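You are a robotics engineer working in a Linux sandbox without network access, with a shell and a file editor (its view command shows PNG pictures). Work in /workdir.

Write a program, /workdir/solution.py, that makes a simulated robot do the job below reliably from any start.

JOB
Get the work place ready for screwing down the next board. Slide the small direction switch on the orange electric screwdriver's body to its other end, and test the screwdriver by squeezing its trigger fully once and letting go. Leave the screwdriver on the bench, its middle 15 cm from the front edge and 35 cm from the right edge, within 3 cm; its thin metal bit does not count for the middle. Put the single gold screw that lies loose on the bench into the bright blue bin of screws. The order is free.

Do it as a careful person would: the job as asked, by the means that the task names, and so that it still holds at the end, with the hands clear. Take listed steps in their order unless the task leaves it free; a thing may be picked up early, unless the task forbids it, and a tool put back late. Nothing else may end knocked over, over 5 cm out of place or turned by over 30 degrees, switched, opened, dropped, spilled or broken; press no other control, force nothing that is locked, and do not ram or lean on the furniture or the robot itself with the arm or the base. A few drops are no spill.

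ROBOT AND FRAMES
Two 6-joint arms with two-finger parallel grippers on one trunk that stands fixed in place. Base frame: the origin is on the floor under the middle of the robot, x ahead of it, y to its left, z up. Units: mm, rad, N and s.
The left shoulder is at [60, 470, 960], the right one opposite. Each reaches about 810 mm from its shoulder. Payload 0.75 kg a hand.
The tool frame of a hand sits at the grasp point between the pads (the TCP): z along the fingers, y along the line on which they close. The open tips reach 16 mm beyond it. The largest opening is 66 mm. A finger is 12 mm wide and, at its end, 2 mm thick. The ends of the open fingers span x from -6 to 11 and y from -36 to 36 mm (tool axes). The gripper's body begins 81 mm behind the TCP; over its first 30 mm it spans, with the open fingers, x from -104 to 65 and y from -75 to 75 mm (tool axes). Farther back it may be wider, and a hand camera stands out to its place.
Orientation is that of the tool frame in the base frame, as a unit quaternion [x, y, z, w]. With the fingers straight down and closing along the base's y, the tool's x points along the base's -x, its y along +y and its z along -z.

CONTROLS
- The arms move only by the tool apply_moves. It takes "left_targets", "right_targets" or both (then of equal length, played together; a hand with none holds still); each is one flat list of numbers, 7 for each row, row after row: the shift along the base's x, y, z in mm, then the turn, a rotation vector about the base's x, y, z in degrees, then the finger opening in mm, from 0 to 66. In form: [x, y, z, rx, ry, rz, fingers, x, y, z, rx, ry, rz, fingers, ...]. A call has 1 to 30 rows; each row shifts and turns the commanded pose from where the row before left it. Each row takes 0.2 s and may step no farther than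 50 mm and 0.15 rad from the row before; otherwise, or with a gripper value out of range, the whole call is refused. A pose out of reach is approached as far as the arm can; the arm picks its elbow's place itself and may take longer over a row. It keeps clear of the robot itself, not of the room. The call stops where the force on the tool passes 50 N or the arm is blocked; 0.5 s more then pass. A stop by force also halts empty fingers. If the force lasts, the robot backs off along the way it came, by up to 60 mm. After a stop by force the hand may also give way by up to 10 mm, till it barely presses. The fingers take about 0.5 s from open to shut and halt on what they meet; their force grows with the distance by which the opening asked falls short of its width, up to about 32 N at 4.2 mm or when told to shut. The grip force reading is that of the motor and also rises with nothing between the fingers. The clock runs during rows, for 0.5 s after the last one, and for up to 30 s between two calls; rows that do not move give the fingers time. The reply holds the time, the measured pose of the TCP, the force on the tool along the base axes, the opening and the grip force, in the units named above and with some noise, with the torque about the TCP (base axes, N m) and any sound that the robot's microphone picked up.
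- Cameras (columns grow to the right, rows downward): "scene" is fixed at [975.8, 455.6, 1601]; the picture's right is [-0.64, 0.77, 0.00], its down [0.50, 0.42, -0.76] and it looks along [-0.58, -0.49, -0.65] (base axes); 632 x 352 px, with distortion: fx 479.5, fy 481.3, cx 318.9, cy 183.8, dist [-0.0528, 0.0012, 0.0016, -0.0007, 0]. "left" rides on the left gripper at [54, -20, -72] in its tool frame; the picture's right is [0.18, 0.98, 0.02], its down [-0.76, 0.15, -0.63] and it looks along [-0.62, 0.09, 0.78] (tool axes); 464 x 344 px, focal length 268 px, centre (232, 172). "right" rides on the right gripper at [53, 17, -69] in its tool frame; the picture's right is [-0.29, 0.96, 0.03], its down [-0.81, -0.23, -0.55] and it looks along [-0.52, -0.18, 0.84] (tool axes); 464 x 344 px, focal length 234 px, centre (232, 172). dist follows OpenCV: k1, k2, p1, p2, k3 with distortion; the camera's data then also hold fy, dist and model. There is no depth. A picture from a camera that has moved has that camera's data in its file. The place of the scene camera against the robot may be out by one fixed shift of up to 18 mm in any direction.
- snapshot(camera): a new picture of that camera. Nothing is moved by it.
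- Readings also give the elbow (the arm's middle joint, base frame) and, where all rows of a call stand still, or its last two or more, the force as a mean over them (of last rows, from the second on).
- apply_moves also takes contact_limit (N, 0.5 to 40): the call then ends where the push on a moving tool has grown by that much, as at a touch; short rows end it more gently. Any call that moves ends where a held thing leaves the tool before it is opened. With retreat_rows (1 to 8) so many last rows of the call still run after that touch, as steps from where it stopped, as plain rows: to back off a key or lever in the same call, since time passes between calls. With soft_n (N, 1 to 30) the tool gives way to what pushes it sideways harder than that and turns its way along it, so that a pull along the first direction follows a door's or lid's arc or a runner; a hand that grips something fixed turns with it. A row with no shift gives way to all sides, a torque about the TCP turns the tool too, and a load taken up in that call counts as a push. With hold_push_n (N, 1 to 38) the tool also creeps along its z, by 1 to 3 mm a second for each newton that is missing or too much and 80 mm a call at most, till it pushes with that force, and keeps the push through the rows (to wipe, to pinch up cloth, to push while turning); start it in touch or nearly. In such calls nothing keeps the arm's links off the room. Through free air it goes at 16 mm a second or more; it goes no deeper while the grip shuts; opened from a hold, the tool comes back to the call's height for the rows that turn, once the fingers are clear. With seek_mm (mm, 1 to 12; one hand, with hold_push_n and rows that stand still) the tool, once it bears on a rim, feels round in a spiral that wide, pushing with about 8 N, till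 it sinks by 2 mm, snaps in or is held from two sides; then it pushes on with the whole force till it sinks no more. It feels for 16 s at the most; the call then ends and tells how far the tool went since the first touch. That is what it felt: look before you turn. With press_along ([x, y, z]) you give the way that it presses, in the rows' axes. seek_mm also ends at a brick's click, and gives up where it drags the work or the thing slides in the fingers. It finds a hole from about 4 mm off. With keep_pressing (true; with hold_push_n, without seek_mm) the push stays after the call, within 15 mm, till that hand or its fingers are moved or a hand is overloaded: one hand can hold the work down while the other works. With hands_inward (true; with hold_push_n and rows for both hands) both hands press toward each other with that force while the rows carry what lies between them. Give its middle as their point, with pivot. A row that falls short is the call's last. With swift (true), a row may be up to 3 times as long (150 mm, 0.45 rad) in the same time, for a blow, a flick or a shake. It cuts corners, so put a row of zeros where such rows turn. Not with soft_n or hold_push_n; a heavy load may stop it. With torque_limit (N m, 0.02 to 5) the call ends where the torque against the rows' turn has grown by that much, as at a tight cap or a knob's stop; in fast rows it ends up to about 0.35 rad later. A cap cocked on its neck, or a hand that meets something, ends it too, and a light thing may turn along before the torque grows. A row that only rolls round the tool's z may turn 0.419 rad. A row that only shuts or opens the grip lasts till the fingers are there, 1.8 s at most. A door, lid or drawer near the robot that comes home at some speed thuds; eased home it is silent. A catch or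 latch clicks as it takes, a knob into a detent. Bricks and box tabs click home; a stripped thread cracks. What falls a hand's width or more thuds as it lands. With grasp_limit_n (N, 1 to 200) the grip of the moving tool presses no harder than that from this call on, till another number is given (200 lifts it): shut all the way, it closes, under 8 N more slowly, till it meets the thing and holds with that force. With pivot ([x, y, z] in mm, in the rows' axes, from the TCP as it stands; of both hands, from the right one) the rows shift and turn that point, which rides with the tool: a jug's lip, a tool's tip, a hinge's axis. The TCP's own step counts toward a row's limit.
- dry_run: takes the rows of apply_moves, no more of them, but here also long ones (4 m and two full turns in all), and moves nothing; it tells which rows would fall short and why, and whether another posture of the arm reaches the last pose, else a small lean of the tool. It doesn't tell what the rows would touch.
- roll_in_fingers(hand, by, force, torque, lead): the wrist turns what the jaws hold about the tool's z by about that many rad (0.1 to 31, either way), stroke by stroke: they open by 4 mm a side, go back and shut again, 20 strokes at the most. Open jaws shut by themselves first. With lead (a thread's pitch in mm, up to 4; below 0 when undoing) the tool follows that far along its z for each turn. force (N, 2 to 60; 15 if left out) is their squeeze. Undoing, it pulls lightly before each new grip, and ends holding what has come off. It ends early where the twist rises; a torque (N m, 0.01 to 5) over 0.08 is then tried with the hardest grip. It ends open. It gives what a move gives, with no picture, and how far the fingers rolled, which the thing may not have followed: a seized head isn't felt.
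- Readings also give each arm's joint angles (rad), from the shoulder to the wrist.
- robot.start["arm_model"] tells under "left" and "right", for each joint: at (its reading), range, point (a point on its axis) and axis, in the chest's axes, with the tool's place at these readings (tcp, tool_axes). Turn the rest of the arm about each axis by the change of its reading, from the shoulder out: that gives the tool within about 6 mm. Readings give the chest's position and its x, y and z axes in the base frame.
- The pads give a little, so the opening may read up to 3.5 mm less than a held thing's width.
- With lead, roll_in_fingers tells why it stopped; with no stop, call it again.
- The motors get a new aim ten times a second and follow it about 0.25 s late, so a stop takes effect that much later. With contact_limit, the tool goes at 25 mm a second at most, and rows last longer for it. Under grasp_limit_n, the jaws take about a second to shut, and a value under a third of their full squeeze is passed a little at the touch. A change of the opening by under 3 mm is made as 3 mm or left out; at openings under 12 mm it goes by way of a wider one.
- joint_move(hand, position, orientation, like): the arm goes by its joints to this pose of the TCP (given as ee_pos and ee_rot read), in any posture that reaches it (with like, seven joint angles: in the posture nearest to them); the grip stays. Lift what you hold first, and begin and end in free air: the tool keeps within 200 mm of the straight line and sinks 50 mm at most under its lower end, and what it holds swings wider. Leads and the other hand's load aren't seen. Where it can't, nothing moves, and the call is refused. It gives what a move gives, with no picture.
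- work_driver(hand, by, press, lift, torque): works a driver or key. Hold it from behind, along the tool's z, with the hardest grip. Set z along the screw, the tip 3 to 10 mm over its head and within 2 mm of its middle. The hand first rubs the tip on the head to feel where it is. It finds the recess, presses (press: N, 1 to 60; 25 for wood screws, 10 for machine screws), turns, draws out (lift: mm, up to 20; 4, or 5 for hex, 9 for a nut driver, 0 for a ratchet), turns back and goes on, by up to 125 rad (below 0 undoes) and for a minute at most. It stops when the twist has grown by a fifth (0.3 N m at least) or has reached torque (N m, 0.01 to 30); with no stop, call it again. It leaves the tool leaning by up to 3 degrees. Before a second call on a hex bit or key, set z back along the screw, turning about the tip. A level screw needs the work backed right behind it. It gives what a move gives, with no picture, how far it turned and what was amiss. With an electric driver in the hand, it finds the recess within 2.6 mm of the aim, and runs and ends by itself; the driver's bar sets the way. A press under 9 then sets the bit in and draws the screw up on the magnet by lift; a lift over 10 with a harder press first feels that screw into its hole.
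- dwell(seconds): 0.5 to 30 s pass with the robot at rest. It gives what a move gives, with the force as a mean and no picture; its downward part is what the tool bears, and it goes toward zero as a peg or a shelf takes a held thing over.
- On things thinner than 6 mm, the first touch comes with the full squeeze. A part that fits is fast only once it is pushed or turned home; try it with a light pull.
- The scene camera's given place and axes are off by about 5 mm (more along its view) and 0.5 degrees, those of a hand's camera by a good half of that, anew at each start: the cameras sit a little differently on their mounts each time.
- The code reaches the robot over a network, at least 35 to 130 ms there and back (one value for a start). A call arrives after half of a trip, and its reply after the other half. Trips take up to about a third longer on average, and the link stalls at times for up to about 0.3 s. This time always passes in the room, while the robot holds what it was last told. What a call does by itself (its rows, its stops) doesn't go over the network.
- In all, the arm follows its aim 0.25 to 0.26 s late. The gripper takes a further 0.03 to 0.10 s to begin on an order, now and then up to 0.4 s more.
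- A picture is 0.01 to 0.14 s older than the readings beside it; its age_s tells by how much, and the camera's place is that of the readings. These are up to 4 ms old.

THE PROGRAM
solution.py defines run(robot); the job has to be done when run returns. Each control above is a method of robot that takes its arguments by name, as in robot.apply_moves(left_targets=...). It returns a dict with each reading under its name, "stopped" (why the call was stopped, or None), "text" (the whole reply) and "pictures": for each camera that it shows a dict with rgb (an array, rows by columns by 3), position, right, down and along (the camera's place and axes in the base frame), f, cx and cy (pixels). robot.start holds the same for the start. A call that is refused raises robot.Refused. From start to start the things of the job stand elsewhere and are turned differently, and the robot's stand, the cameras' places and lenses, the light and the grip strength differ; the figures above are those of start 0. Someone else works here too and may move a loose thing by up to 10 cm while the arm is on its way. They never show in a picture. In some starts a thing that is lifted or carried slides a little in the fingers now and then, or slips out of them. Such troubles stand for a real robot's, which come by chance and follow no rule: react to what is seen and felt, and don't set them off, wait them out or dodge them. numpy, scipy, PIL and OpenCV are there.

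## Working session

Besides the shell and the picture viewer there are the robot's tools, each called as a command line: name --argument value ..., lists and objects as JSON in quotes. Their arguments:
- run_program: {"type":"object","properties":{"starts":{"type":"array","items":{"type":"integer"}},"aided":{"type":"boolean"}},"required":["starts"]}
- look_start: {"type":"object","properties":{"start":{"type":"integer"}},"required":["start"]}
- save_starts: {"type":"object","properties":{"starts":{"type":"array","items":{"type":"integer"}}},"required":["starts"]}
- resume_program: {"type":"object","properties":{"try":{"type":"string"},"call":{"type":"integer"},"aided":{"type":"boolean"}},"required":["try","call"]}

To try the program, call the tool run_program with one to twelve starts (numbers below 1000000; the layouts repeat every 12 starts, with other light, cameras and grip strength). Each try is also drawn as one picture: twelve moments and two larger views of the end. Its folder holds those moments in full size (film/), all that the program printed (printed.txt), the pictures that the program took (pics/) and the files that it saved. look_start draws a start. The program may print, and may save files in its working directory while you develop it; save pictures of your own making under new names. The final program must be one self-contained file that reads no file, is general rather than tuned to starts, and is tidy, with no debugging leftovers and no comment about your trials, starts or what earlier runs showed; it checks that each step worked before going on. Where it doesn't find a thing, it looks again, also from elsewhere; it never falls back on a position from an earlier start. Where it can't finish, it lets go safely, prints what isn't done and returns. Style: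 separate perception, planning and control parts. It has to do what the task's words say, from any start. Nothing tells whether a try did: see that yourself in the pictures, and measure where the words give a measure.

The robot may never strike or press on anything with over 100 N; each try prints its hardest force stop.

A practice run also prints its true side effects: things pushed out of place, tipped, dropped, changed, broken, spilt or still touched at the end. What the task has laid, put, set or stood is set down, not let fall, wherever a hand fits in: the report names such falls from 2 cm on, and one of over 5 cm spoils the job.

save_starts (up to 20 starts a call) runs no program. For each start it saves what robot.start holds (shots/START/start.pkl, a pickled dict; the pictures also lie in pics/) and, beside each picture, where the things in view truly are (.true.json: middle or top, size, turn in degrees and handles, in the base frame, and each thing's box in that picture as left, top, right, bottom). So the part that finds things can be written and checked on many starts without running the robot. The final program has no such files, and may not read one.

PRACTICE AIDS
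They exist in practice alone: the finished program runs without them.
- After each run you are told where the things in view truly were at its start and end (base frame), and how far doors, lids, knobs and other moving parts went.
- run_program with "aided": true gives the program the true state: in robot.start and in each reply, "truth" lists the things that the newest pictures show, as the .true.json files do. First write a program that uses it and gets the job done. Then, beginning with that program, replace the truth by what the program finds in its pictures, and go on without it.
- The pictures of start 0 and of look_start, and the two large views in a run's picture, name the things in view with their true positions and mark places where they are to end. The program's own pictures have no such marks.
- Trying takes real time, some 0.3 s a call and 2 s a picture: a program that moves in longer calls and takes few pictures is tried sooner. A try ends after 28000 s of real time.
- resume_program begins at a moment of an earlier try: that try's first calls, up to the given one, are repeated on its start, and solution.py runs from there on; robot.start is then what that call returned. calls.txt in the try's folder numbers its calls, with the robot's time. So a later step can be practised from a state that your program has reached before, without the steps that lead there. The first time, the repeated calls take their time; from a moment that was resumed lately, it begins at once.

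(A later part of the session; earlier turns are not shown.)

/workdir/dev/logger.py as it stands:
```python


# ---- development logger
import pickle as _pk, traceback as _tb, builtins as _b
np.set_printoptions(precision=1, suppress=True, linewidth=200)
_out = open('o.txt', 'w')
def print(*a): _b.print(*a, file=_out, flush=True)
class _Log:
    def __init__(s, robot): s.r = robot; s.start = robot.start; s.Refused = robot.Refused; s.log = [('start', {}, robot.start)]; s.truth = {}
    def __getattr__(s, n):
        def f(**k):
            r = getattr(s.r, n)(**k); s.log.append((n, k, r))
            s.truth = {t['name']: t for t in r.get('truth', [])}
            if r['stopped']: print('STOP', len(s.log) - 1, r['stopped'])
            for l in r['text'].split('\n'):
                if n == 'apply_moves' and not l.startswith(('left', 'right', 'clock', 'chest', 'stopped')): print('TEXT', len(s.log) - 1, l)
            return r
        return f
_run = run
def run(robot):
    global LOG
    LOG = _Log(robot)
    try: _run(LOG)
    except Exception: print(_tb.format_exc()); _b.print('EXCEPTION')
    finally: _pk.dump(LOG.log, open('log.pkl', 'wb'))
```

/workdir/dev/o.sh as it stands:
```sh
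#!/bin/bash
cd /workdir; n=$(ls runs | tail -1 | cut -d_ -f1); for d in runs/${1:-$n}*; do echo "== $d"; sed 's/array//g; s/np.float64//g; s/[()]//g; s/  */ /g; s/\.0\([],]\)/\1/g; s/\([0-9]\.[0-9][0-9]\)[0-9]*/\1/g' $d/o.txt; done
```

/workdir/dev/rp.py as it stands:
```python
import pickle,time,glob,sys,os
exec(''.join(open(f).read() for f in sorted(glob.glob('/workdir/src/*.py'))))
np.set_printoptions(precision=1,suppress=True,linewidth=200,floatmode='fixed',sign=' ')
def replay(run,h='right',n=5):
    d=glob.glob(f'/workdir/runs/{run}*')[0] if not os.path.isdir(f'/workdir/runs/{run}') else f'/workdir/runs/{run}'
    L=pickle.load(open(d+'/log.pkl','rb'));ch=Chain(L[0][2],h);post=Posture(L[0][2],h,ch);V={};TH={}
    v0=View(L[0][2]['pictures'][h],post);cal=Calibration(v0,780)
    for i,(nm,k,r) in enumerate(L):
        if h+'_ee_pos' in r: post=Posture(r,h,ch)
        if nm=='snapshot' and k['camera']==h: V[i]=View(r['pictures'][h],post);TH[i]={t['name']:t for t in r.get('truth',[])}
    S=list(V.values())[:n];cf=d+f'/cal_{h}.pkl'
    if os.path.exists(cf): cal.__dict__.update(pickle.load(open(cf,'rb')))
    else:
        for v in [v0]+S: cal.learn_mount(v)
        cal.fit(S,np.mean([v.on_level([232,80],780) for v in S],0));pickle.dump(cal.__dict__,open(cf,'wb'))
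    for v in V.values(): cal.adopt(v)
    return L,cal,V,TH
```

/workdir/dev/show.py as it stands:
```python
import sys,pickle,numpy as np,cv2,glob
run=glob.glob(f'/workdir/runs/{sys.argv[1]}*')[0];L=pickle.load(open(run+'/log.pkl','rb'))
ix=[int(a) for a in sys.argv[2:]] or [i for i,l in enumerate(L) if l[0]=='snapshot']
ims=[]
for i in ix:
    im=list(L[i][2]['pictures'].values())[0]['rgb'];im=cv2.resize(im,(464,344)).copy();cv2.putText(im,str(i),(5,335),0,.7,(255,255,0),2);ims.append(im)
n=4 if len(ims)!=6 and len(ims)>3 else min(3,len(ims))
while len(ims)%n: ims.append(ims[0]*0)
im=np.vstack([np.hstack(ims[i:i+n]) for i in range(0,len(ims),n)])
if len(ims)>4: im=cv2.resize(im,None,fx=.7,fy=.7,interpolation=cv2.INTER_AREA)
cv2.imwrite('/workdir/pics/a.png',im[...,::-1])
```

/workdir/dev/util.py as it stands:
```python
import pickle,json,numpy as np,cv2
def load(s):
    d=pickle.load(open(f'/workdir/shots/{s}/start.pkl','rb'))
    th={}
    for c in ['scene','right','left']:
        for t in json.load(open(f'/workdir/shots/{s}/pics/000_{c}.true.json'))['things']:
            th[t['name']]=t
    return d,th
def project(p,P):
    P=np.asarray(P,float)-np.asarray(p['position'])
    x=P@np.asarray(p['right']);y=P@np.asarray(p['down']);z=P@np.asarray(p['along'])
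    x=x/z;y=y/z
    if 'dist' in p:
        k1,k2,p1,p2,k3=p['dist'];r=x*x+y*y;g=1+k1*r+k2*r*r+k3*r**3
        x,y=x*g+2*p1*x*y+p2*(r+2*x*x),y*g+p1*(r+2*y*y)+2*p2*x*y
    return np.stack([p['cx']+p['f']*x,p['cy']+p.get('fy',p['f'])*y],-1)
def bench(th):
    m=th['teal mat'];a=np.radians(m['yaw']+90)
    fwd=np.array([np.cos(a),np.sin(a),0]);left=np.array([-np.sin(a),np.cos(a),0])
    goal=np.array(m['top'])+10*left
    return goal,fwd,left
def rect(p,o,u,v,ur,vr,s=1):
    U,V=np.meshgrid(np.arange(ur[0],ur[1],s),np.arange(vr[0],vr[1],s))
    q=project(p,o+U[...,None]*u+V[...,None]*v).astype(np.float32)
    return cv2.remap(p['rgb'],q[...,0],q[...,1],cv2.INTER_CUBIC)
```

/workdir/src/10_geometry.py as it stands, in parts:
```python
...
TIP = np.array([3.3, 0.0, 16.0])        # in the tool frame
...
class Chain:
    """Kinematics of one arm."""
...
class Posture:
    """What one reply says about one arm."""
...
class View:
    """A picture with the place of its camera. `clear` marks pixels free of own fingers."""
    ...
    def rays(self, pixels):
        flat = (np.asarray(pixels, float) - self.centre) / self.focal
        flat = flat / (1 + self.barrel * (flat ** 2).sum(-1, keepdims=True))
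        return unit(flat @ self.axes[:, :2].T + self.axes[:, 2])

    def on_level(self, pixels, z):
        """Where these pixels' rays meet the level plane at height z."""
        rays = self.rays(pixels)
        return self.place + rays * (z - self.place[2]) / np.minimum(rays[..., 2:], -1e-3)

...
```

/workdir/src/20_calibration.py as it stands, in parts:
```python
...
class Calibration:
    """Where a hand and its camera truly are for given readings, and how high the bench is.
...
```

```bash
cd /workdir && dev/o.sh
```

```text
== runs/009_start0
right [-0. -0. 0.1 3.2 -0.9 5.5 -0.1 -0.1 0.1] 781.67 Benchcorner=[ 375.5, -612.8, 781.7], angle=-0.04
place 14 None Drivermiddle=[ 543. , -270.1, 804. ], angle=1.52, knob=4.87, roll=-0.02
TEXT 71 heard: click
switch_over 48 None Drivermiddle=[ 543.4, -269.4, 804. ], angle=1.52, knob=-4.37, roll=-0.02
trouble 103 the screwdriver was not where it had been seen
trouble 124 the screwdriver was not where it had been seen
trouble 154 the screwdriver was not where it had been seen
trouble 176 the screwdriver was not where it had been seen
trouble 205 the screwdriver was not where it had been seen
test_trigger 89 the screwdriver was not where it had been seen Drivermiddle=[ 542.1, -267.2, 804. ], angle=1.52, knob=-4.37, roll=-0.02
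left fit True [ 0. 0.4 -0. -0.5 0.9 -1.4 0.1 -0.2 -0. ] 778.74 5
[[ 66.9, 703.4], 125] Binfoot=[471.9, 282. , 778.7], angle=2.18, scale=1.10
[[ 32.6, 876.9], 14, [ 49.2, 855.3], 4] Binfoot=[471.1, 283.8, 778.7], angle=2.17, scale=1.06
[[ 66.3, 703.6], 197] None
[[ 86.3, 651.7], 38] None
[[ 66.7, 703.5], 270] None
[] Binfoot=[469.8, 277. , 778.7], angle=-0.96, scale=1.10
near 225 [Screwcentre=[475.1, 86.6, 778.7], angle=2.85, score=0.39]
pinch [475.1 86.6 778.7] [-16.3 0. 0. ] 26.0 81.23
near 236 [Screwcentre=[475.1, 86.8, 778.7], angle=2.87, score=0.43]
touch True [ 0.7 -0.6 0.1]
near 243 [Screwcentre=[475.5, 86.7, 778.7], angle=2.88, score=0.36]
shut 4.5 [ 2.5 3. -0. ]
lift 4.5
Binfoot=[471.9, 282. , 778.7], angle=2.18, scale=1.10 4.5
None
in True [-0.9 0.4 0.7] [-10.7 5.4 13.9] 4.8
screw 219 None
place 274 None Drivermiddle=[ 543.3, -269.5, 804. ], angle=1.52, knob=-4.12, roll=-0.02 151.16, 350.97
== runs/009_start7
right [ 0. 0.1 -0.4 1.5 4.3 0.1 -0.4 -0.3 0. ] 782.78 Benchcorner=[ 241. , -582.8, 782.8], angle=0.05
place 29 None Drivermiddle=[ 371.1, -227.6, 805.1], angle=1.62, knob=4.62, roll=-0.02
trouble 219 the switch did not go over
TEXT 242 heard: click
switch_over 87 None Drivermiddle=[ 370.2, -240.8, 805.1], angle=1.63, knob=-4.12, roll=-0.02
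TEXT 280 heard: click
test_trigger 256 None Drivermiddle=[ 370.2, -237.5, 805.1], angle=1.63, knob=-4.37, roll=-0.02
left fit True [ 0. 0.5 0.9 -3.1 -2.5 -3.2 -0.1 0. 0.1] 774.75 5
[] Binfoot=[315. , 220.2, 774.8], angle=0.66, scale=1.10
[[ 86.8, 716.1], 56, [ 82.2, 663.6], 19, [107. , 664.2], 18] Binfoot=[316. , 221.3, 774.8], angle=0.68, scale=1.06
[[169.4, 508.9], 5] None
[] None
[[105.8, 664.2], 20] None
[] Binfoot=[276.7, 217.1, 774.8], angle=0.65, scale=1.09
near 302 [Screwcentre=[290.2, 137.6, 774.8], angle=2.99, score=0.23]
pinch [290.2 137.6 776.4] [-38.5 0. 20. ] 26.0 9.19
near 312 [Screwcentre=[289.5, 137.3, 774.8], angle=2.98, score=0.41]
touch True [-0.6 -0.7 2.9]
near 318 [Screwcentre=[289.7, 137.7, 774.8], angle=3.00, score=0.37]
shut 4.5 [-1.5 -1.5 2.9]
lift 4.5
Binfoot=[315. , 220.2, 774.8], angle=0.66, scale=1.10 4.5
None
in True [ 0.3 -0.3 0.3] [ 0.1 -1.2 18. ] 4.5
screw 295 None
place 349 None Drivermiddle=[ 372. , -225.6, 805.1], angle=1.67, knob=-4.62, roll=-0.02 149.45, 349.76
== runs/009_start9
right [ 0. 0.3 -0.6 1.1 0.5 -2.7 0.1 0.1 0. ] 771.97 Benchcorner=[ 237.7, -643. , 772. ], angle=-0.01
STOP 41 stopped in row 2 right hand: the held thing left the tool; the commanded pose is now the measured one
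trouble 43 the screwdriver did not stay in the hand
STOP 46 stopped in row 3 right hand: the force on the tool passed its limit at 71 N the readings are from after the stop; the commanded pose is now the measured one
TEXT 46 stops so far: 1, the hardest at 71 N
TEXT 47 stops so far: 1, the hardest at 71 N
TEXT 48 stops so far: 1, the hardest at 71 N
TEXT 49 stops so far: 1, the hardest at 71 N
TEXT 50 stops so far: 1, the hardest at 71 N
TEXT 51 stops so far: 1, the hardest at 71 N
TEXT 52 stops so far: 1, the hardest at 71 N
TEXT 53 stops so far: 1, the hardest at 71 N
TEXT 54 stops so far: 1, the hardest at 71 N
TEXT 55 stops so far: 1, the hardest at 71 N
TEXT 56 stops so far: 1, the hardest at 71 N
TEXT 58 stops so far: 1, the hardest at 71 N
TEXT 60 stops so far: 1, the hardest at 71 N
TEXT 61 stops so far: 1, the hardest at 71 N
TEXT 63 stops so far: 1, the hardest at 71 N
TEXT 64 stops so far: 1, the hardest at 71 N
TEXT 65 stops so far: 1, the hardest at 71 N
TEXT 66 stops so far: 1, the hardest at 71 N
TEXT 67 stops so far: 1, the hardest at 71 N
TEXT 69 stops so far: 1, the hardest at 71 N
TEXT 70 stops so far: 1, the hardest at 71 N
TEXT 71 stops so far: 1, the hardest at 71 N
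TEXT 72 stops so far: 1, the hardest at 71 N
TEXT 74 stops so far: 1, the hardest at 71 N
TEXT 75 stops so far: 1, the hardest at 71 N
TEXT 76 stops so far: 1, the hardest at 71 N
TEXT 77 stops so far: 1, the hardest at 71 N
TEXT 78 stops so far: 1, the hardest at 71 N
TEXT 79 stops so far: 1, the hardest at 71 N
TEXT 80 stops so far: 1, the hardest at 71 N
TEXT 81 stops so far: 1, the hardest at 71 N
TEXT 82 stops so far: 1, the hardest at 71 N
TEXT 83 stops so far: 1, the hardest at 71 N
TEXT 84 stops so far: 1, the hardest at 71 N
TEXT 85 stops so far: 1, the hardest at 71 N
TEXT 86 stops so far: 1, the hardest at 71 N
TEXT 87 stops so far: 1, the hardest at 71 N
TEXT 88 stops so far: 1, the hardest at 71 N
TEXT 89 stops so far: 1, the hardest at 71 N
TEXT 90 stops so far: 1, the hardest at 71 N
TEXT 91 stops so far: 1, the hardest at 71 N
TEXT 92 stops so far: 1, the hardest at 71 N
TEXT 93 stops so far: 1, the hardest at 71 N
TEXT 94 stops so far: 1, the hardest at 71 N
TEXT 96 stops so far: 1, the hardest at 71 N
TEXT 97 stops so far: 1, the hardest at 71 N
TEXT 98 stops so far: 1, the hardest at 71 N
TEXT 101 stops so far: 1, the hardest at 71 N
TEXT 104 stops so far: 1, the hardest at 71 N
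TEXT 107 stops so far: 1, the hardest at 71 N
TEXT 110 stops so far: 1, the hardest at 71 N
TEXT 113 stops so far: 1, the hardest at 71 N
trouble 115 the screwdriver is nowhere to be seen
TEXT 116 stops so far: 1, the hardest at 71 N
TEXT 118 stops so far: 1, the hardest at 71 N
TEXT 121 stops so far: 1, the hardest at 71 N
TEXT 124 stops so far: 1, the hardest at 71 N
TEXT 127 stops so far: 1, the hardest at 71 N
TEXT 130 stops so far: 1, the hardest at 71 N
TEXT 133 stops so far: 1, the hardest at 71 N
trouble 135 the screwdriver is nowhere to be seen
TEXT 136 stops so far: 1, the hardest at 71 N
TEXT 138 stops so far: 1, the hardest at 71 N
TEXT 139 stops so far: 1, the hardest at 71 N
TEXT 142 stops so far: 1, the hardest at 71 N
TEXT 145 stops so far: 1, the hardest at 71 N
TEXT 148 stops so far: 1, the hardest at 71 N
TEXT 151 stops so far: 1, the hardest at 71 N
TEXT 154 stops so far: 1, the hardest at 71 N
trouble 156 the screwdriver is nowhere to be seen
TEXT 157 stops so far: 1, the hardest at 71 N
TEXT 159 stops so far: 1, the hardest at 71 N
TEXT 160 stops so far: 1, the hardest at 71 N
TEXT 163 stops so far: 1, the hardest at 71 N
TEXT 166 stops so far: 1, the hardest at 71 N
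TEXT 169 stops so far: 1, the hardest at 71 N
TEXT 172 stops so far: 1, the hardest at 71 N
TEXT 175 stops so far: 1, the hardest at 71 N
trouble 177 the screwdriver is nowhere to be seen
place 20 the screwdriver is nowhere to be seen Drivermiddle=[ 420.6, -355. , 794.3], angle=1.56, knob=4.62, roll=-0.02
TEXT 178 stops so far: 1, the hardest at 71 N
TEXT 179 stops so far: 1, the hardest at 71 N
TEXT 181 stops so far: 1, the hardest at 71 N
TEXT 184 stops so far: 1, the hardest at 71 N
TEXT 187 stops so far: 1, the hardest at 71 N
TEXT 190 stops so far: 1, the hardest at 71 N
TEXT 193 stops so far: 1, the hardest at 71 N
TEXT 196 stops so far: 1, the hardest at 71 N
trouble 198 the screwdriver is nowhere to be seen
TEXT 199 stops so far: 1, the hardest at 71 N
TEXT 200 stops so far: 1, the hardest at 71 N
TEXT 202 stops so far: 1, the hardest at 71 N
TEXT 203 stops so far: 1, the hardest at 71 N
TEXT 206 stops so far: 1, the hardest at 71 N
TEXT 209 stops so far: 1, the hardest at 71 N
TEXT 212 stops so far: 1, the hardest at 71 N
TEXT 215 stops so far: 1, the hardest at 71 N
TEXT 218 stops so far: 1, the hardest at 71 N
trouble 220 the screwdriver is nowhere to be seen
TEXT 221 stops so far: 1, the hardest at 71 N
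TEXT 222 stops so far: 1, the hardest at 71 N
TEXT 224 stops so far: 1, the hardest at 71 N
TEXT 225 stops so far: 1, the hardest at 71 N
TEXT 228 stops so far: 1, the hardest at 71 N
TEXT 231 stops so far: 1, the hardest at 71 N
TEXT 234 stops so far: 1, the hardest at 71 N
TEXT 237 stops so far: 1, the hardest at 71 N
TEXT 240 stops so far: 1, the hardest at 71 N
trouble 242 the screwdriver is nowhere to be seen
TEXT 243 stops so far: 1, the hardest at 71 N
TEXT 245 stops so far: 1, the hardest at 71 N
TEXT 248 stops so far: 1, the hardest at 71 N
TEXT 251 stops so far: 1, the hardest at 71 N
TEXT 254 stops so far: 1, the hardest at 71 N
TEXT 257 stops so far: 1, the hardest at 71 N
TEXT 260 stops so far: 1, the hardest at 71 N
trouble 262 the screwdriver is nowhere to be seen
TEXT 263 stops so far: 1, the hardest at 71 N
TEXT 265 stops so far: 1, the hardest at 71 N
TEXT 266 stops so far: 1, the hardest at 71 N
TEXT 269 stops so far: 1, the hardest at 71 N
TEXT 272 stops so far: 1, the hardest at 71 N
TEXT 275 stops so far: 1, the hardest at 71 N
TEXT 278 stops so far: 1, the hardest at 71 N
TEXT 281 stops so far: 1, the hardest at 71 N
trouble 283 the screwdriver is nowhere to be seen
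switch_over 178 the screwdriver is nowhere to be seen Drivermiddle=[ 420.6, -355. , 794.3], angle=1.56, knob=4.62, roll=-0.02
TEXT 284 stops so far: 1, the hardest at 71 N
TEXT 286 stops so far: 1, the hardest at 71 N
TEXT 287 stops so far: 1, the hardest at 71 N
TEXT 290 stops so far: 1, the hardest at 71 N
TEXT 293 stops so far: 1, the hardest at 71 N
TEXT 296 stops so far: 1, the hardest at 71 N
TEXT 299 stops so far: 1, the hardest at 71 N
TEXT 302 stops so far: 1, the hardest at 71 N
trouble 304 the screwdriver is nowhere to be seen
TEXT 305 stops so far: 1, the hardest at 71 N
TEXT 306 stops so far: 1, the hardest at 71 N
TEXT 308 stops so far: 1, the hardest at 71 N
TEXT 311 stops so far: 1, the hardest at 71 N
TEXT 314 stops so far: 1, the hardest at 71 N
TEXT 317 stops so far: 1, the hardest at 71 N
TEXT 320 stops so far: 1, the hardest at 71 N
TEXT 323 stops so far: 1, the hardest at 71 N
trouble 325 the screwdriver is nowhere to be seen
TEXT 326 stops so far: 1, the hardest at 71 N
TEXT 328 stops so far: 1, the hardest at 71 N
TEXT 331 stops so far: 1, the hardest at 71 N
TEXT 334 stops so far: 1, the hardest at 71 N
TEXT 337 stops so far: 1, the hardest at 71 N
TEXT 340 stops so far: 1, the hardest at 71 N
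TEXT 343 stops so far: 1, the hardest at 71 N
trouble 345 the screwdriver is nowhere to be seen
TEXT 346 stops so far: 1, the hardest at 71 N
TEXT 348 stops so far: 1, the hardest at 71 N
TEXT 349 stops so far: 1, the hardest at 71 N
TEXT 352 stops so far: 1, the hardest at 71 N
TEXT 355 stops so far: 1, the hardest at 71 N
TEXT 358 stops so far: 1, the hardest at 71 N
TEXT 361 stops so far: 1, the hardest at 71 N
TEXT 364 stops so far: 1, the hardest at 71 N
trouble 366 the screwdriver is nowhere to be seen
TEXT 367 stops so far: 1, the hardest at 71 N
TEXT 369 stops so far: 1, the hardest at 71 N
TEXT 372 stops so far: 1, the hardest at 71 N
TEXT 375 stops so far: 1, the hardest at 71 N
TEXT 378 stops so far: 1, the hardest at 71 N
TEXT 381 stops so far: 1, the hardest at 71 N
TEXT 384 stops so far: 1, the hardest at 71 N
trouble 386 the screwdriver is nowhere to be seen
test_trigger 284 the screwdriver is nowhere to be seen Drivermiddle=[ 420.6, -355. , 794.3], angle=1.56, knob=4.62, roll=-0.02
TEXT 387 stops so far: 1, the hardest at 71 N
TEXT 388 stops so far: 1, the hardest at 71 N
TEXT 390 stops so far: 1, the hardest at 71 N
TEXT 392 stops so far: 1, the hardest at 71 N
TEXT 394 stops so far: 1, the hardest at 71 N
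TEXT 396 stops so far: 1, the hardest at 71 N
left fit True [-0. 0.2 0.1 0.4 0.7 -0.4 -0.2 -0.2 0. ] 769.85 6
[[181.5, 762.8], 92] None
[[ 60.8, 709.1], 188, [ 55.2, 658. ], 21, [283.2, 656.3], 13] Binfoot=[451. , 67.3, 769.9], angle=-0.55, scale=1.07
[[154.7, 412.5], 84, [137.8, 356.4], 36, [134.2, 411.9], 27] Binfoot=[447.3, 68.3, 769.9], angle=2.56, scale=1.10
[[218.3, 671.9], 21] Binfoot=[451. , 67.7, 769.9], angle=-0.57, scale=1.04
[[ 61.2, 709.1], 339] Binfoot=[451.2, 66.9, 769.9], angle=2.55, scale=1.04
[] Binfoot=[462.7, 73.1, 769.9], angle=-0.56, scale=1.09
TEXT 399 stops so far: 1, the hardest at 71 N
TEXT 400 stops so far: 1, the hardest at 71 N
TEXT 401 stops so far: 1, the hardest at 71 N
TEXT 402 stops so far: 1, the hardest at 71 N
TEXT 403 stops so far: 1, the hardest at 71 N
TEXT 404 stops so far: 1, the hardest at 71 N
near 405 [Screwcentre=[310.9, 64.9, 769.9], angle=2.89, score=0.42]
pinch [310.9 64.9 769.9] [-14. 0. 0.] 26.0 42.61
TEXT 406 stops so far: 1, the hardest at 71 N
TEXT 407 stops so far: 1, the hardest at 71 N
TEXT 408 stops so far: 1, the hardest at 71 N
TEXT 409 stops so far: 1, the hardest at 71 N
TEXT 410 stops so far: 1, the hardest at 71 N
TEXT 411 stops so far: 1, the hardest at 71 N
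TEXT 412 stops so far: 1, the hardest at 71 N
TEXT 413 stops so far: 1, the hardest at 71 N
TEXT 414 stops so far: 1, the hardest at 71 N
TEXT 415 stops so far: 1, the hardest at 71 N
near 416 [Screwcentre=[311.5, 65.1, 769.9], angle=2.91, score=0.45]
TEXT 417 stops so far: 1, the hardest at 71 N
TEXT 418 stops so far: 1, the hardest at 71 N
TEXT 419 stops so far: 1, the hardest at 71 N
TEXT 420 stops so far: 1, the hardest at 71 N
TEXT 421 stops so far: 1, the hardest at 71 N
TEXT 422 stops so far: 1, the hardest at 71 N
TEXT 423 stops so far: 1, the hardest at 71 N
TEXT 424 stops so far: 1, the hardest at 71 N
TEXT 425 stops so far: 1, the hardest at 71 N
TEXT 426 stops so far: 1, the hardest at 71 N
touch True [-0.8 0.5 -0.5]
near 427 [Screwcentre=[311.6, 64.9, 769.9], angle=2.90, score=0.37]
TEXT 428 stops so far: 1, the hardest at 71 N
shut 2.1 [-0.3 0.4 -0.5]
TEXT 430 stops so far: 1, the hardest at 71 N
TEXT 431 stops so far: 1, the hardest at 71 N
TEXT 432 stops so far: 1, the hardest at 71 N
lift 2.1
TEXT 434 stops so far: 1, the hardest at 71 N
TEXT 435 stops so far: 1, the hardest at 71 N
TEXT 436 stops so far: 1, the hardest at 71 N
Binfoot=[451. , 67.3, 769.9], angle=-0.55, scale=1.07 2.1
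TEXT 438 stops so far: 1, the hardest at 71 N
TEXT 439 stops so far: 1, the hardest at 71 N
TEXT 440 stops so far: 1, the hardest at 71 N
TEXT 441 stops so far: 1, the hardest at 71 N
TEXT 442 stops so far: 1, the hardest at 71 N
TEXT 443 stops so far: 1, the hardest at 71 N
TEXT 444 stops so far: 1, the hardest at 71 N
None
TEXT 446 stops so far: 1, the hardest at 71 N
TEXT 447 stops so far: 1, the hardest at 71 N
TEXT 448 stops so far: 1, the hardest at 71 N
TEXT 449 stops so far: 1, the hardest at 71 N
TEXT 450 stops so far: 1, the hardest at 71 N
TEXT 451 stops so far: 1, the hardest at 71 N
TEXT 452 stops so far: 1, the hardest at 71 N
TEXT 453 stops so far: 1, the hardest at 71 N
in True [ 0.8 0.3 -1.5] [-9.8 10.3 9.6] 1.8
TEXT 455 stops so far: 1, the hardest at 71 N
TEXT 457 stops so far: 1, the hardest at 71 N
TEXT 458 stops so far: 1, the hardest at 71 N
TEXT 459 stops so far: 1, the hardest at 71 N
screw 398 None
TEXT 461 stops so far: 1, the hardest at 71 N
TEXT 462 stops so far: 1, the hardest at 71 N
TEXT 463 stops so far: 1, the hardest at 71 N
TEXT 464 stops so far: 1, the hardest at 71 N
TEXT 466 stops so far: 1, the hardest at 71 N
TEXT 469 stops so far: 1, the hardest at 71 N
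TEXT 472 stops so far: 1, the hardest at 71 N
TEXT 475 stops so far: 1, the hardest at 71 N
TEXT 478 stops so far: 1, the hardest at 71 N
TEXT 481 stops so far: 1, the hardest at 71 N
trouble 483 the screwdriver is nowhere to be seen
TEXT 484 stops so far: 1, the hardest at 71 N
TEXT 486 stops so far: 1, the hardest at 71 N
TEXT 487 stops so far: 1, the hardest at 71 N
TEXT 490 stops so far: 1, the hardest at 71 N
TEXT 493 stops so far: 1, the hardest at 71 N
TEXT 496 stops so far: 1, the hardest at 71 N
TEXT 499 stops so far: 1, the hardest at 71 N
TEXT 502 stops so far: 1, the hardest at 71 N
trouble 504 the screwdriver is nowhere to be seen
TEXT 505 stops so far: 1, the hardest at 71 N
TEXT 506 stops so far: 1, the hardest at 71 N
TEXT 508 stops so far: 1, the hardest at 71 N
TEXT 509 stops so far: 1, the hardest at 71 N
TEXT 512 stops so far: 1, the hardest at 71 N
TEXT 515 stops so far: 1, the hardest at 71 N
TEXT 518 stops so far: 1, the hardest at 71 N
TEXT 521 stops so far: 1, the hardest at 71 N
TEXT 524 stops so far: 1, the hardest at 71 N
trouble 526 the screwdriver is nowhere to be seen
TEXT 527 stops so far: 1, the hardest at 71 N
TEXT 529 stops so far: 1, the hardest at 71 N
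TEXT 530 stops so far: 1, the hardest at 71 N
TEXT 533 stops so far: 1, the hardest at 71 N
TEXT 536 stops so far: 1, the hardest at 71 N
TEXT 539 stops so far: 1, the hardest at 71 N
TEXT 542 stops so far: 1, the hardest at 71 N
TEXT 545 stops so far: 1, the hardest at 71 N
trouble 547 the screwdriver is nowhere to be seen
TEXT 548 stops so far: 1, the hardest at 71 N
TEXT 550 stops so far: 1, the hardest at 71 N
TEXT 551 stops so far: 1, the hardest at 71 N
TEXT 554 stops so far: 1, the hardest at 71 N
TEXT 557 stops so far: 1, the hardest at 71 N
TEXT 560 stops so far: 1, the hardest at 71 N
TEXT 563 stops so far: 1, the hardest at 71 N
TEXT 566 stops so far: 1, the hardest at 71 N
trouble 568 the screwdriver is nowhere to be seen
place 462 the screwdriver is nowhere to be seen Drivermiddle=[ 420.6, -355. , 794.3], angle=1.56, knob=4.62, roll=-0.02 177.87, 291.22
TEXT 569 stops so far: 1, the hardest at 71 N
```

```bash
cd /workdir && sed -i "s/'chest', 'stopped'))/'chest', 'stop'))/" dev/logger.py && sed -i 's#$d/o.txt; done#$d/o.txt | cut -c1-220 | head -${2:-30}; done#' dev/o.sh && cat > dev/tr.py <<'E'
# trace: dev/tr.py RUN hand i j
exec(open('/workdir/dev/rp.py').read())
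d=glob.glob(f'/workdir/runs/{sys.argv[1]}')[0];L=pickle.load(open(d+'/log.pkl','rb'));h=sys.argv[2]
for i in range(int(sys.argv[3]),int(sys.argv[4])+1):
    n,k,r=L[i]
    if n=='snapshot': print(i,'snap');continue
    if h+'_targets' not in k: continue
    rows=np.array(k[h+'_targets']).reshape(-1,7);t={t['name']:t for t in r.get('truth',[])};D=t.get('electric screwdriver',{})
    f=lambda a,p=0:','.join('%.*f'%(p,x) for x in a)
    print(i,len(rows),'cmd',f(rows[:,:6].sum(0)),'%.0f'%rows[-1,6],'pos',f(r[h+'_ee_pos'],1),'F',f(r[h+'_force']),'op',r[h+'_opening'],*(['q',f(np.array(r[h+'_joint angles'])[[0,1,3,4,5,6]],2)] if len(sys.argv)>5 else []),*([f(D['centre']),t.get('direction switch',{}).get('now')] if D else []))
E
python3 dev/tr.py 009_start9 right 33 52 q; python3 dev/show.py 009_start9 32 57 62 100
```

```text
33 snap
34 6 cmd 0,0,0,0,0,0 0 pos 439.2,-400.8,799.8 F -5,-1,11 op 43.7 q 0.19,0.41,1.95,-0.02,0.78,1.81 443,-393,792 0.0
35 2 cmd 5,1,12,0,-2,-0 0 pos 439.2,-400.7,799.9 F 8,2,-2 op 43.7 q 0.18,0.41,1.95,-0.01,0.78,1.81 443,-393,792 0.0
36 3 cmd 0,-0,18,-0,-0,-0 0 pos 434.3,-402.3,806.8 F 1,-0,-17 op 43.7 q 0.18,0.39,1.95,-0.01,0.82,1.80 438,-395,799 0.0
37 2 cmd 5,1,11,0,-1,-0 0 pos 438.6,-402.1,816.6 F 2,-0,-18 op 43.7 q 0.19,0.37,1.94,-0.02,0.84,1.82 442,-395,809 -0.0
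38 4 cmd -8,20,-2,0,-0,0 0 pos 435.2,-381.2,819.0 F 17,4,-13 op 43.7 q 0.24,0.36,1.95,-0.02,0.82,1.87 439,-374,811 -0.0
39 4 cmd -14,19,-4,0,1,0 0 pos 420.8,-363.2,815.8 F 17,4,-13 op 43.7 q 0.30,0.35,1.99,-0.02,0.80,1.93 424,-356,808 -0.0
40 4 cmd -9,20,-1,0,0,-0 0 pos 417.5,-347.6,822.5 F 18,1,-4 op 38.5 q 0.34,0.32,2.00,-0.02,0.79,1.98 422,-351,793 -0.0
41 2 cmd 4,1,11,1,-2,-0 0 pos 417.9,-341.6,831.1 F 2,2,0 op 9.1 q 0.35,0.30,2.00,-0.02,0.80,1.98 423,-350,793 0.0
42 6 cmd -0,-6,66,-1,1,-0 0 pos 412.7,-348.5,880.3 F -1,-0,-16 op 9.1 q 0.34,0.22,1.92,-0.02,1.03,1.98 415,-357,842 0.1
43 3 cmd 5,0,17,1,-3,-0 0 pos 417.0,-348.7,895.2 F 1,0,-15 op 9.1 q 0.34,0.18,1.91,-0.02,1.02,1.98 421,-357,857 0.1
44 6 cmd -1,0,-58,0,0,0 0 pos 422.8,-347.8,858.4 F 2,2,2 op 9.1 q 0.34,0.23,1.98,-0.02,0.85,1.98 429,-355,820 0.1
45 5 cmd -7,-1,-38,-1,3,0 0 pos 420.2,-348.5,830.5 F 0,-1,19 op 8.8 q 0.34,0.30,2.00,-0.03,0.80,1.98 424,-357,792 -0.0
46 3 cmd -4,0,-22,-0,1,0 0 pos 420.9,-348.8,830.7 F 1,2,5 op 8.8 q 0.33,0.30,2.00,-0.03,0.79,1.97 424,-357,792 -0.0
47 3 cmd -5,1,-23,-1,2,-0 0 pos 421.9,-348.9,830.7 F -9,-2,39 op 9.1 q 0.33,0.30,2.00,-0.03,0.78,1.97 425,-357,793 0.0
48 8 cmd 0,0,0,0,0,0 23 pos 421.9,-348.7,831.1 F 3,2,1 op 23.7 q 0.33,0.30,2.00,-0.02,0.79,1.97 424,-357,792 0.0
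49 2 cmd 3,1,12,1,-2,0 23 pos 424.1,-348.4,830.5 F -3,-3,16 op 23.9 q 0.33,0.30,2.00,-0.03,0.77,1.97 424,-357,792 0.0
50 6 cmd -2,-1,66,-0,1,-0 23 pos 415.0,-349.4,875.3 F -1,-1,-10 op 23.7 q 0.34,0.21,1.94,-0.02,0.97,1.97 424,-357,792 0.0
51 3 cmd 7,0,22,1,-3,0 23 pos 422.4,-347.0,896.7 F -0,-0,-9 op 23.7 q 0.34,0.17,1.92,-0.02,0.98,1.97 424,-357,792 0.0
52 6 cmd 0,0,0,0,0,0 66 pos 422.9,-346.9,898.0 F 1,-0,-8 op 66.0 q 0.34,0.17,1.92,-0.02,0.99,1.97 424,-357,792 0.0Traceback (most recent call last):
  File "/workdir/dev/show.py", line 6, in <module>
    im=list(L[i][2]['pictures'].values())[0]['rgb'];im=cv2.resize(im,(464,344)).copy();cv2.putText(im,str(i),(5,335),0,.7,(255,255,0),2);ims.append(im)
       ~~~~~~~~~~~~~~~~~~~~~~~~~~~~~~~~~~^^^
IndexError: list index out of range
```

View /workdir/runs/009_start9/film.png

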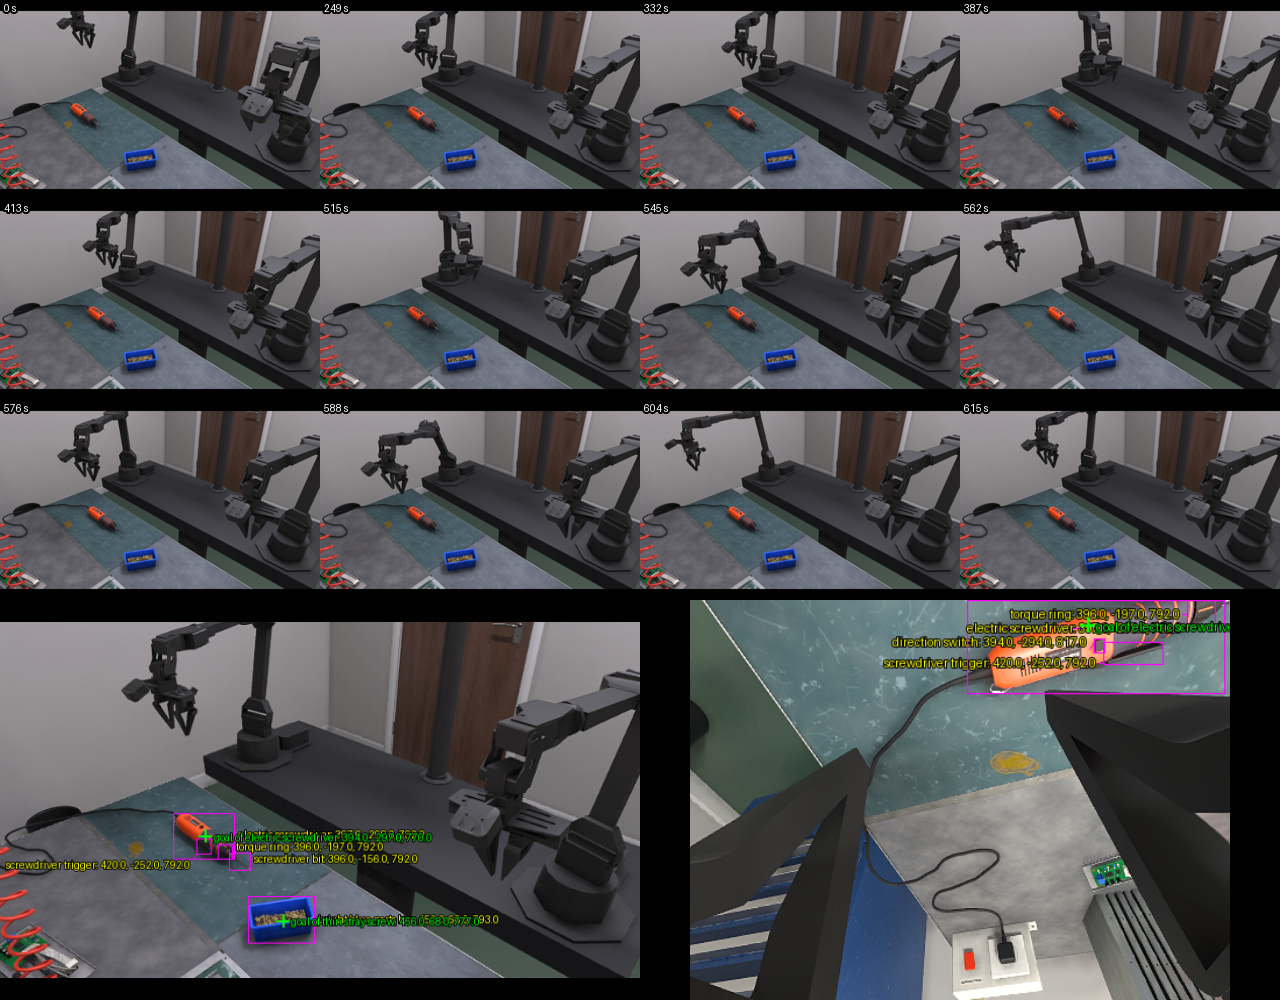

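```bash
cd /workdir && cat > dev/show.py <<'E'
import sys,pickle,numpy as np,cv2,glob
run=glob.glob(f'/workdir/runs/{sys.argv[1]}')[0];L=pickle.load(open(run+'/log.pkl','rb'))
S=[i for i,l in enumerate(L) if l[0]=='snapshot']
ix=[min(S,key=lambda s:abs(s-int(a))) for a in sys.argv[2:]] or S
ims=[]
for i in ix:
    im=list(L[i][2]['pictures'].values())[0]['rgb'];im=cv2.resize(im,(464,344)).copy();cv2.putText(im,str(i),(5,335),0,.7,(255,255,0),2);ims.append(im)
n=4 if len(ims)!=6 and len(ims)>3 else min(3,len(ims))
while len(ims)%n: ims.append(ims[0]*0)
im=np.vstack([np.hstack(ims[i:i+n]) for i in range(0,len(ims),n)])
if len(ims)>3: im=cv2.resize(im,None,fx=.7,fy=.7,interpolation=cv2.INTER_AREA)
cv2.imwrite('/workdir/pics/a.png',im[...,::-1])
E
python3 dev/show.py 009_start9 57 59 68 73 95 99 102 105; python3 dev/tr.py 009_start9 right 74 98
```

```text
74 6 cmd 0,0,0,0,0,0 0 pos 420.1,-364.1,799.9 F -0,-0,8 op 43.7 423,-357,792 0.0
75 2 cmd 4,1,11,0,-2,0 0 pos 420.1,-364.0,799.9 F 10,4,-2 op 43.7 423,-357,792 0.0
76 3 cmd 0,-0,18,-0,-0,-0 0 pos 414.0,-366.4,805.6 F 1,-0,-18 op 43.7 417,-359,798 0.0
77 2 cmd 6,2,12,0,-2,-0 0 pos 419.3,-364.5,817.9 F -1,-2,-18 op 43.7 423,-357,810 0.0
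78 4 cmd -8,20,-3,0,-0,-0 0 pos 414.6,-344.0,818.1 F 15,3,-13 op 43.7 418,-337,811 0.0
79 4 cmd -12,19,-3,-0,0,0 0 pos 402.7,-325.1,816.0 F 13,6,-13 op 43.7 406,-318,809 0.0
80 4 cmd -9,20,-1,0,0,0 0 pos 394.2,-306.1,815.9 F 5,1,-13 op 43.7 397,-299,809 0.0
81 2 cmd -0,1,-9,0,0,0 0 pos 396.8,-303.0,815.9 F -3,-2,-4 op 43.7 400,-296,809 0.0
82 2 cmd -3,-2,-9,-1,1,-0 0 pos 395.1,-303.5,811.1 F -4,-1,-1 op 43.7 399,-296,804 0.0
83 2 cmd -1,-1,-6,-0,1,-0 0 pos 394.8,-304.7,805.7 F 1,1,2 op 43.7 398,-297,798 0.0
84 2 cmd -1,-0,-5,-0,0,0 0 pos 394.0,-305.5,801.6 F 3,1,1 op 43.7 397,-298,794 0.0
85 2 cmd -0,1,-2,0,-0,0 0 pos 394.0,-305.5,799.9 F -1,-2,4 op 43.7 397,-298,793 0.0
86 12 cmd 0,0,0,0,0,0 66 pos 394.0,-305.5,799.9 F -1,1,1 op 66.0 397,-298,792 0.0
87 2 cmd 4,2,11,1,-2,-0 66 pos 395.1,-306.2,799.8 F 13,6,-6 op 66.0 397,-298,792 0.0
88 8 cmd -1,0,97,-0,0,-0 66 pos 395.6,-305.4,896.2 F -1,-1,-10 op 66.0 397,-298,792 0.0
89 15 cmd 23,-63,1,-0,1,90 66 pos 419.5,-365.5,908.0 F -14,-3,-3 op 66.0 397,-298,792 0.0
90 2 cmd -1,-3,-9,-2,-2,0 66 pos 421.6,-369.2,900.3 F 7,2,4 op 66.0 397,-298,792 0.0
91 2 cmd -3,1,-5,-0,-0,-0 66 pos 419.4,-368.0,895.8 F 6,1,5 op 66.0 397,-298,792 0.0
92 2 cmd -1,-1,-4,0,0,-0 66 pos 418.3,-367.8,893.7 F 3,1,6 op 66.0 397,-298,792 0.0
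93 2 cmd 0,-1,-2,0,0,0 66 pos 418.6,-368.3,893.1 F 2,2,6 op 66.0 397,-298,792 0.0
94 2 cmd 0,-0,-1,-0,0,0 66 pos 415.9,-369.3,888.2 F -12,-3,-1 op 66.0 397,-298,792 0.0
95 snap
96 2 cmd 2,1,11,0,-2,-0 66 pos 415.5,-369.5,888.2 F 2,2,-6 op 66.0 397,-298,792 None
97 2 cmd 0,0,9,-0,-0,-0 66 pos 415.9,-370.0,895.7 F 1,1,-9 op 66.0 397,-298,792 None
98 7 cmd 15,85,131,0,-1,1 66 pos 435.3,-286.6,1039.7 F -14,-10,-8 op 66.0 397,-298,792 None
```

View /workdir/pics/a.png

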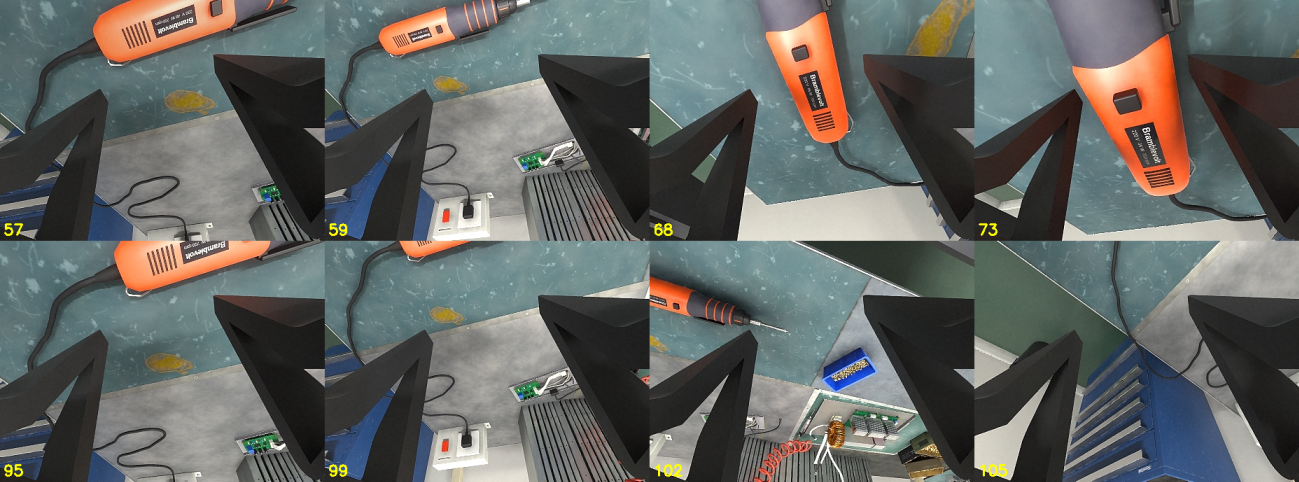

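```bash
cd /workdir && python3 - <<'E'
exec(open('/workdir/dev/rp.py').read())
sys.path.insert(0,'/workdir/dev')
from util import load
for h in ('left','right'):
    A=[]
    for s in range(40):
        d,th=load(s);v=View(d['pictures'][h],Posture(d,h,Chain(d,h)));c=Calibration(v,780)
        top=v.rays([232,0])@v.posture.tool;tip=v.project(v.posture.tcp+v.posture.tool@TIP)
        A.append(np.r_[c.mount_place,np.degrees(np.arctan2(-top[0],top[2])),np.degrees(np.arctan2(c.mount_place[0]-3.3,16-c.mount_place[2])),tip,v.focal[0]])
    print(h,np.min(A,0),np.median(A,0),np.max(A,0),sep='\n')
L,cal,V,TH=replay('009_start9',n=6)
v=V[105];print(v.place,v.on_level(np.array([[(1125-975)/.7,(345-241)/.7],[(1100-975)/.7,(340-241)/.7]]),772))
E
python3 dev/tr.py 009_start7 right 93 122 | cut -c1-80; python3 dev/show.py 009_start0 102 123 153
```

```text
left
[ 44.4 -20.4 -74.4  -5.6  25.4 213.8 110.2 219.9]
[ 50.1 -14.2 -71.3   2.0  28.2 237.0 142.2 253.1]
[ 55.0  -8.8 -68.3  10.0  30.6 265.4 166.9 277.4]
right
[ 44.5   5.5 -74.3  -4.9  25.4 205.5 113.9 219.7]
[ 49.9  14.0 -70.9   2.6  27.9 231.9 135.3 242.6]
[ 56.1  19.5 -68.2   7.2  31.3 261.0 168.0 277.3]
[ 434.8 -485.8 1102.8] [[ 572.1 -674.0  772.0]
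 [ 518.8 -699.8  772.0]]
93 2 cmd -0,0,-2,-0,0,-0 66 pos 383.8,-233.7,904.9 F 12,8,1 op 65.5 388,-231,804
94 2 cmd -0,0,-1,-0,0,-0 66 pos 382.3,-232.1,904.9 F 2,1,-2 op 65.5 388,-231,804
95 2 cmd 1,-1,-1,-1,0,0 66 pos 382.5,-235.2,904.6 F -6,-6,-4 op 65.5 388,-231,80
96 2 cmd 1,2,-1,0,0,0 66 pos 382.6,-235.1,904.6 F -10,-7,-3 op 65.5 388,-231,804
97 2 cmd 1,2,-1,0,0,0 66 pos 383.9,-232.3,906.3 F -13,-9,-2 op 65.5 388,-231,804
98 2 cmd -0,-1,-3,-0,0,0 66 pos 384.0,-232.4,905.9 F -7,-5,1 op 65.5 388,-231,80
99 2 cmd -0,-1,-2,-0,0,0 66 pos 384.0,-233.9,903.2 F -8,-7,1 op 65.5 388,-231,80
100 snap
101 6 cmd 0,0,0,0,0,0 42 pos 384.1,-234.4,902.4 F -8,-7,0 op 41.6 388,-231,804 0
102 2 cmd 1,1,12,1,-1,0 42 pos 384.1,-233.9,902.7 F 7,6,-4 op 41.6 388,-231,804 
103 2 cmd 0,-1,6,-0,-0,0 42 pos 383.0,-235.1,904.7 F -1,-1,-10 op 41.6 388,-231,
104 2 cmd 5,2,4,2,-0,-0 42 pos 386.0,-232.5,908.8 F 0,0,-7 op 41.6 388,-231,804 
105 3 cmd 1,0,-23,0,-0,-0 42 pos 392.9,-229.1,903.6 F 1,3,6 op 41.6 388,-231,804
106 3 cmd -6,-3,-21,-2,2,0 42 pos 388.5,-232.2,884.8 F 2,2,7 op 41.6 388,-231,80
107 2 cmd -1,0,-10,-0,0,0 42 pos 386.7,-232.5,874.3 F 2,1,7 op 41.6 388,-231,804
108 2 cmd 1,1,-5,0,-0,0 42 pos 387.4,-230.8,869.5 F 2,1,7 op 41.6 388,-231,804 0
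109 2 cmd -0,-1,-3,-0,0,0 42 pos 386.6,-231.6,866.8 F 2,2,7 op 41.6 388,-231,804
110 snap
111 2 cmd 1,0,-10,-0,0,-0 42 pos 387.1,-231.0,856.4 F 1,0,5 op 41.6 388,-231,804
112 2 cmd 0,-0,-5,0,-0,-0 42 pos 386.8,-231.3,851.6 F 2,2,7 op 41.6 388,-231,804
113 2 cmd 0,0,-2,-0,-0,0 42 pos 385.8,-232.3,847.5 F -5,-2,4 op 41.6 388,-231,80
114 2 cmd 1,1,-1,0,-0,0 42 pos 387.6,-231.7,846.8 F -2,-2,5 op 41.6 388,-231,804
115 2 cmd -0,1,-1,-0,-0,0 42 pos 387.1,-231.4,844.9 F -3,-4,4 op 41.6 388,-231,8
116 2 cmd -0,0,-1,0,0,0 42 pos 387.8,-231.1,843.7 F -2,-2,5 op 41.6 388,-231,804
117 2 cmd -0,0,-1,0,0,0 42 pos 388.2,-230.9,843.2 F -1,-2,6 op 41.6 388,-231,804
118 2 cmd -0,0,-1,0,0,0 42 pos 388.5,-230.5,843.1 F 2,0,9 op 41.6 388,-231,804 0
119 2 cmd -0,0,-1,0,0,0 42 pos 388.9,-230.4,843.1 F 0,-1,13 op 41.6 388,-231,804
120 6 cmd 0,0,0,0,0,0 34 pos 390.0,-232.8,843.1 F 6,1,18 op 36.0 389,-231,804 0.
121 6 cmd 0,0,0,0,0,0 30 pos 388.9,-230.6,843.0 F -4,-4,10 op 31.8 389,-231,804 
122 6 cmd 0,0,0,0,0,0 27 pos 388.8,-229.0,843.1 F -2,-1,9 op 27.6 388,-231,804 0
```

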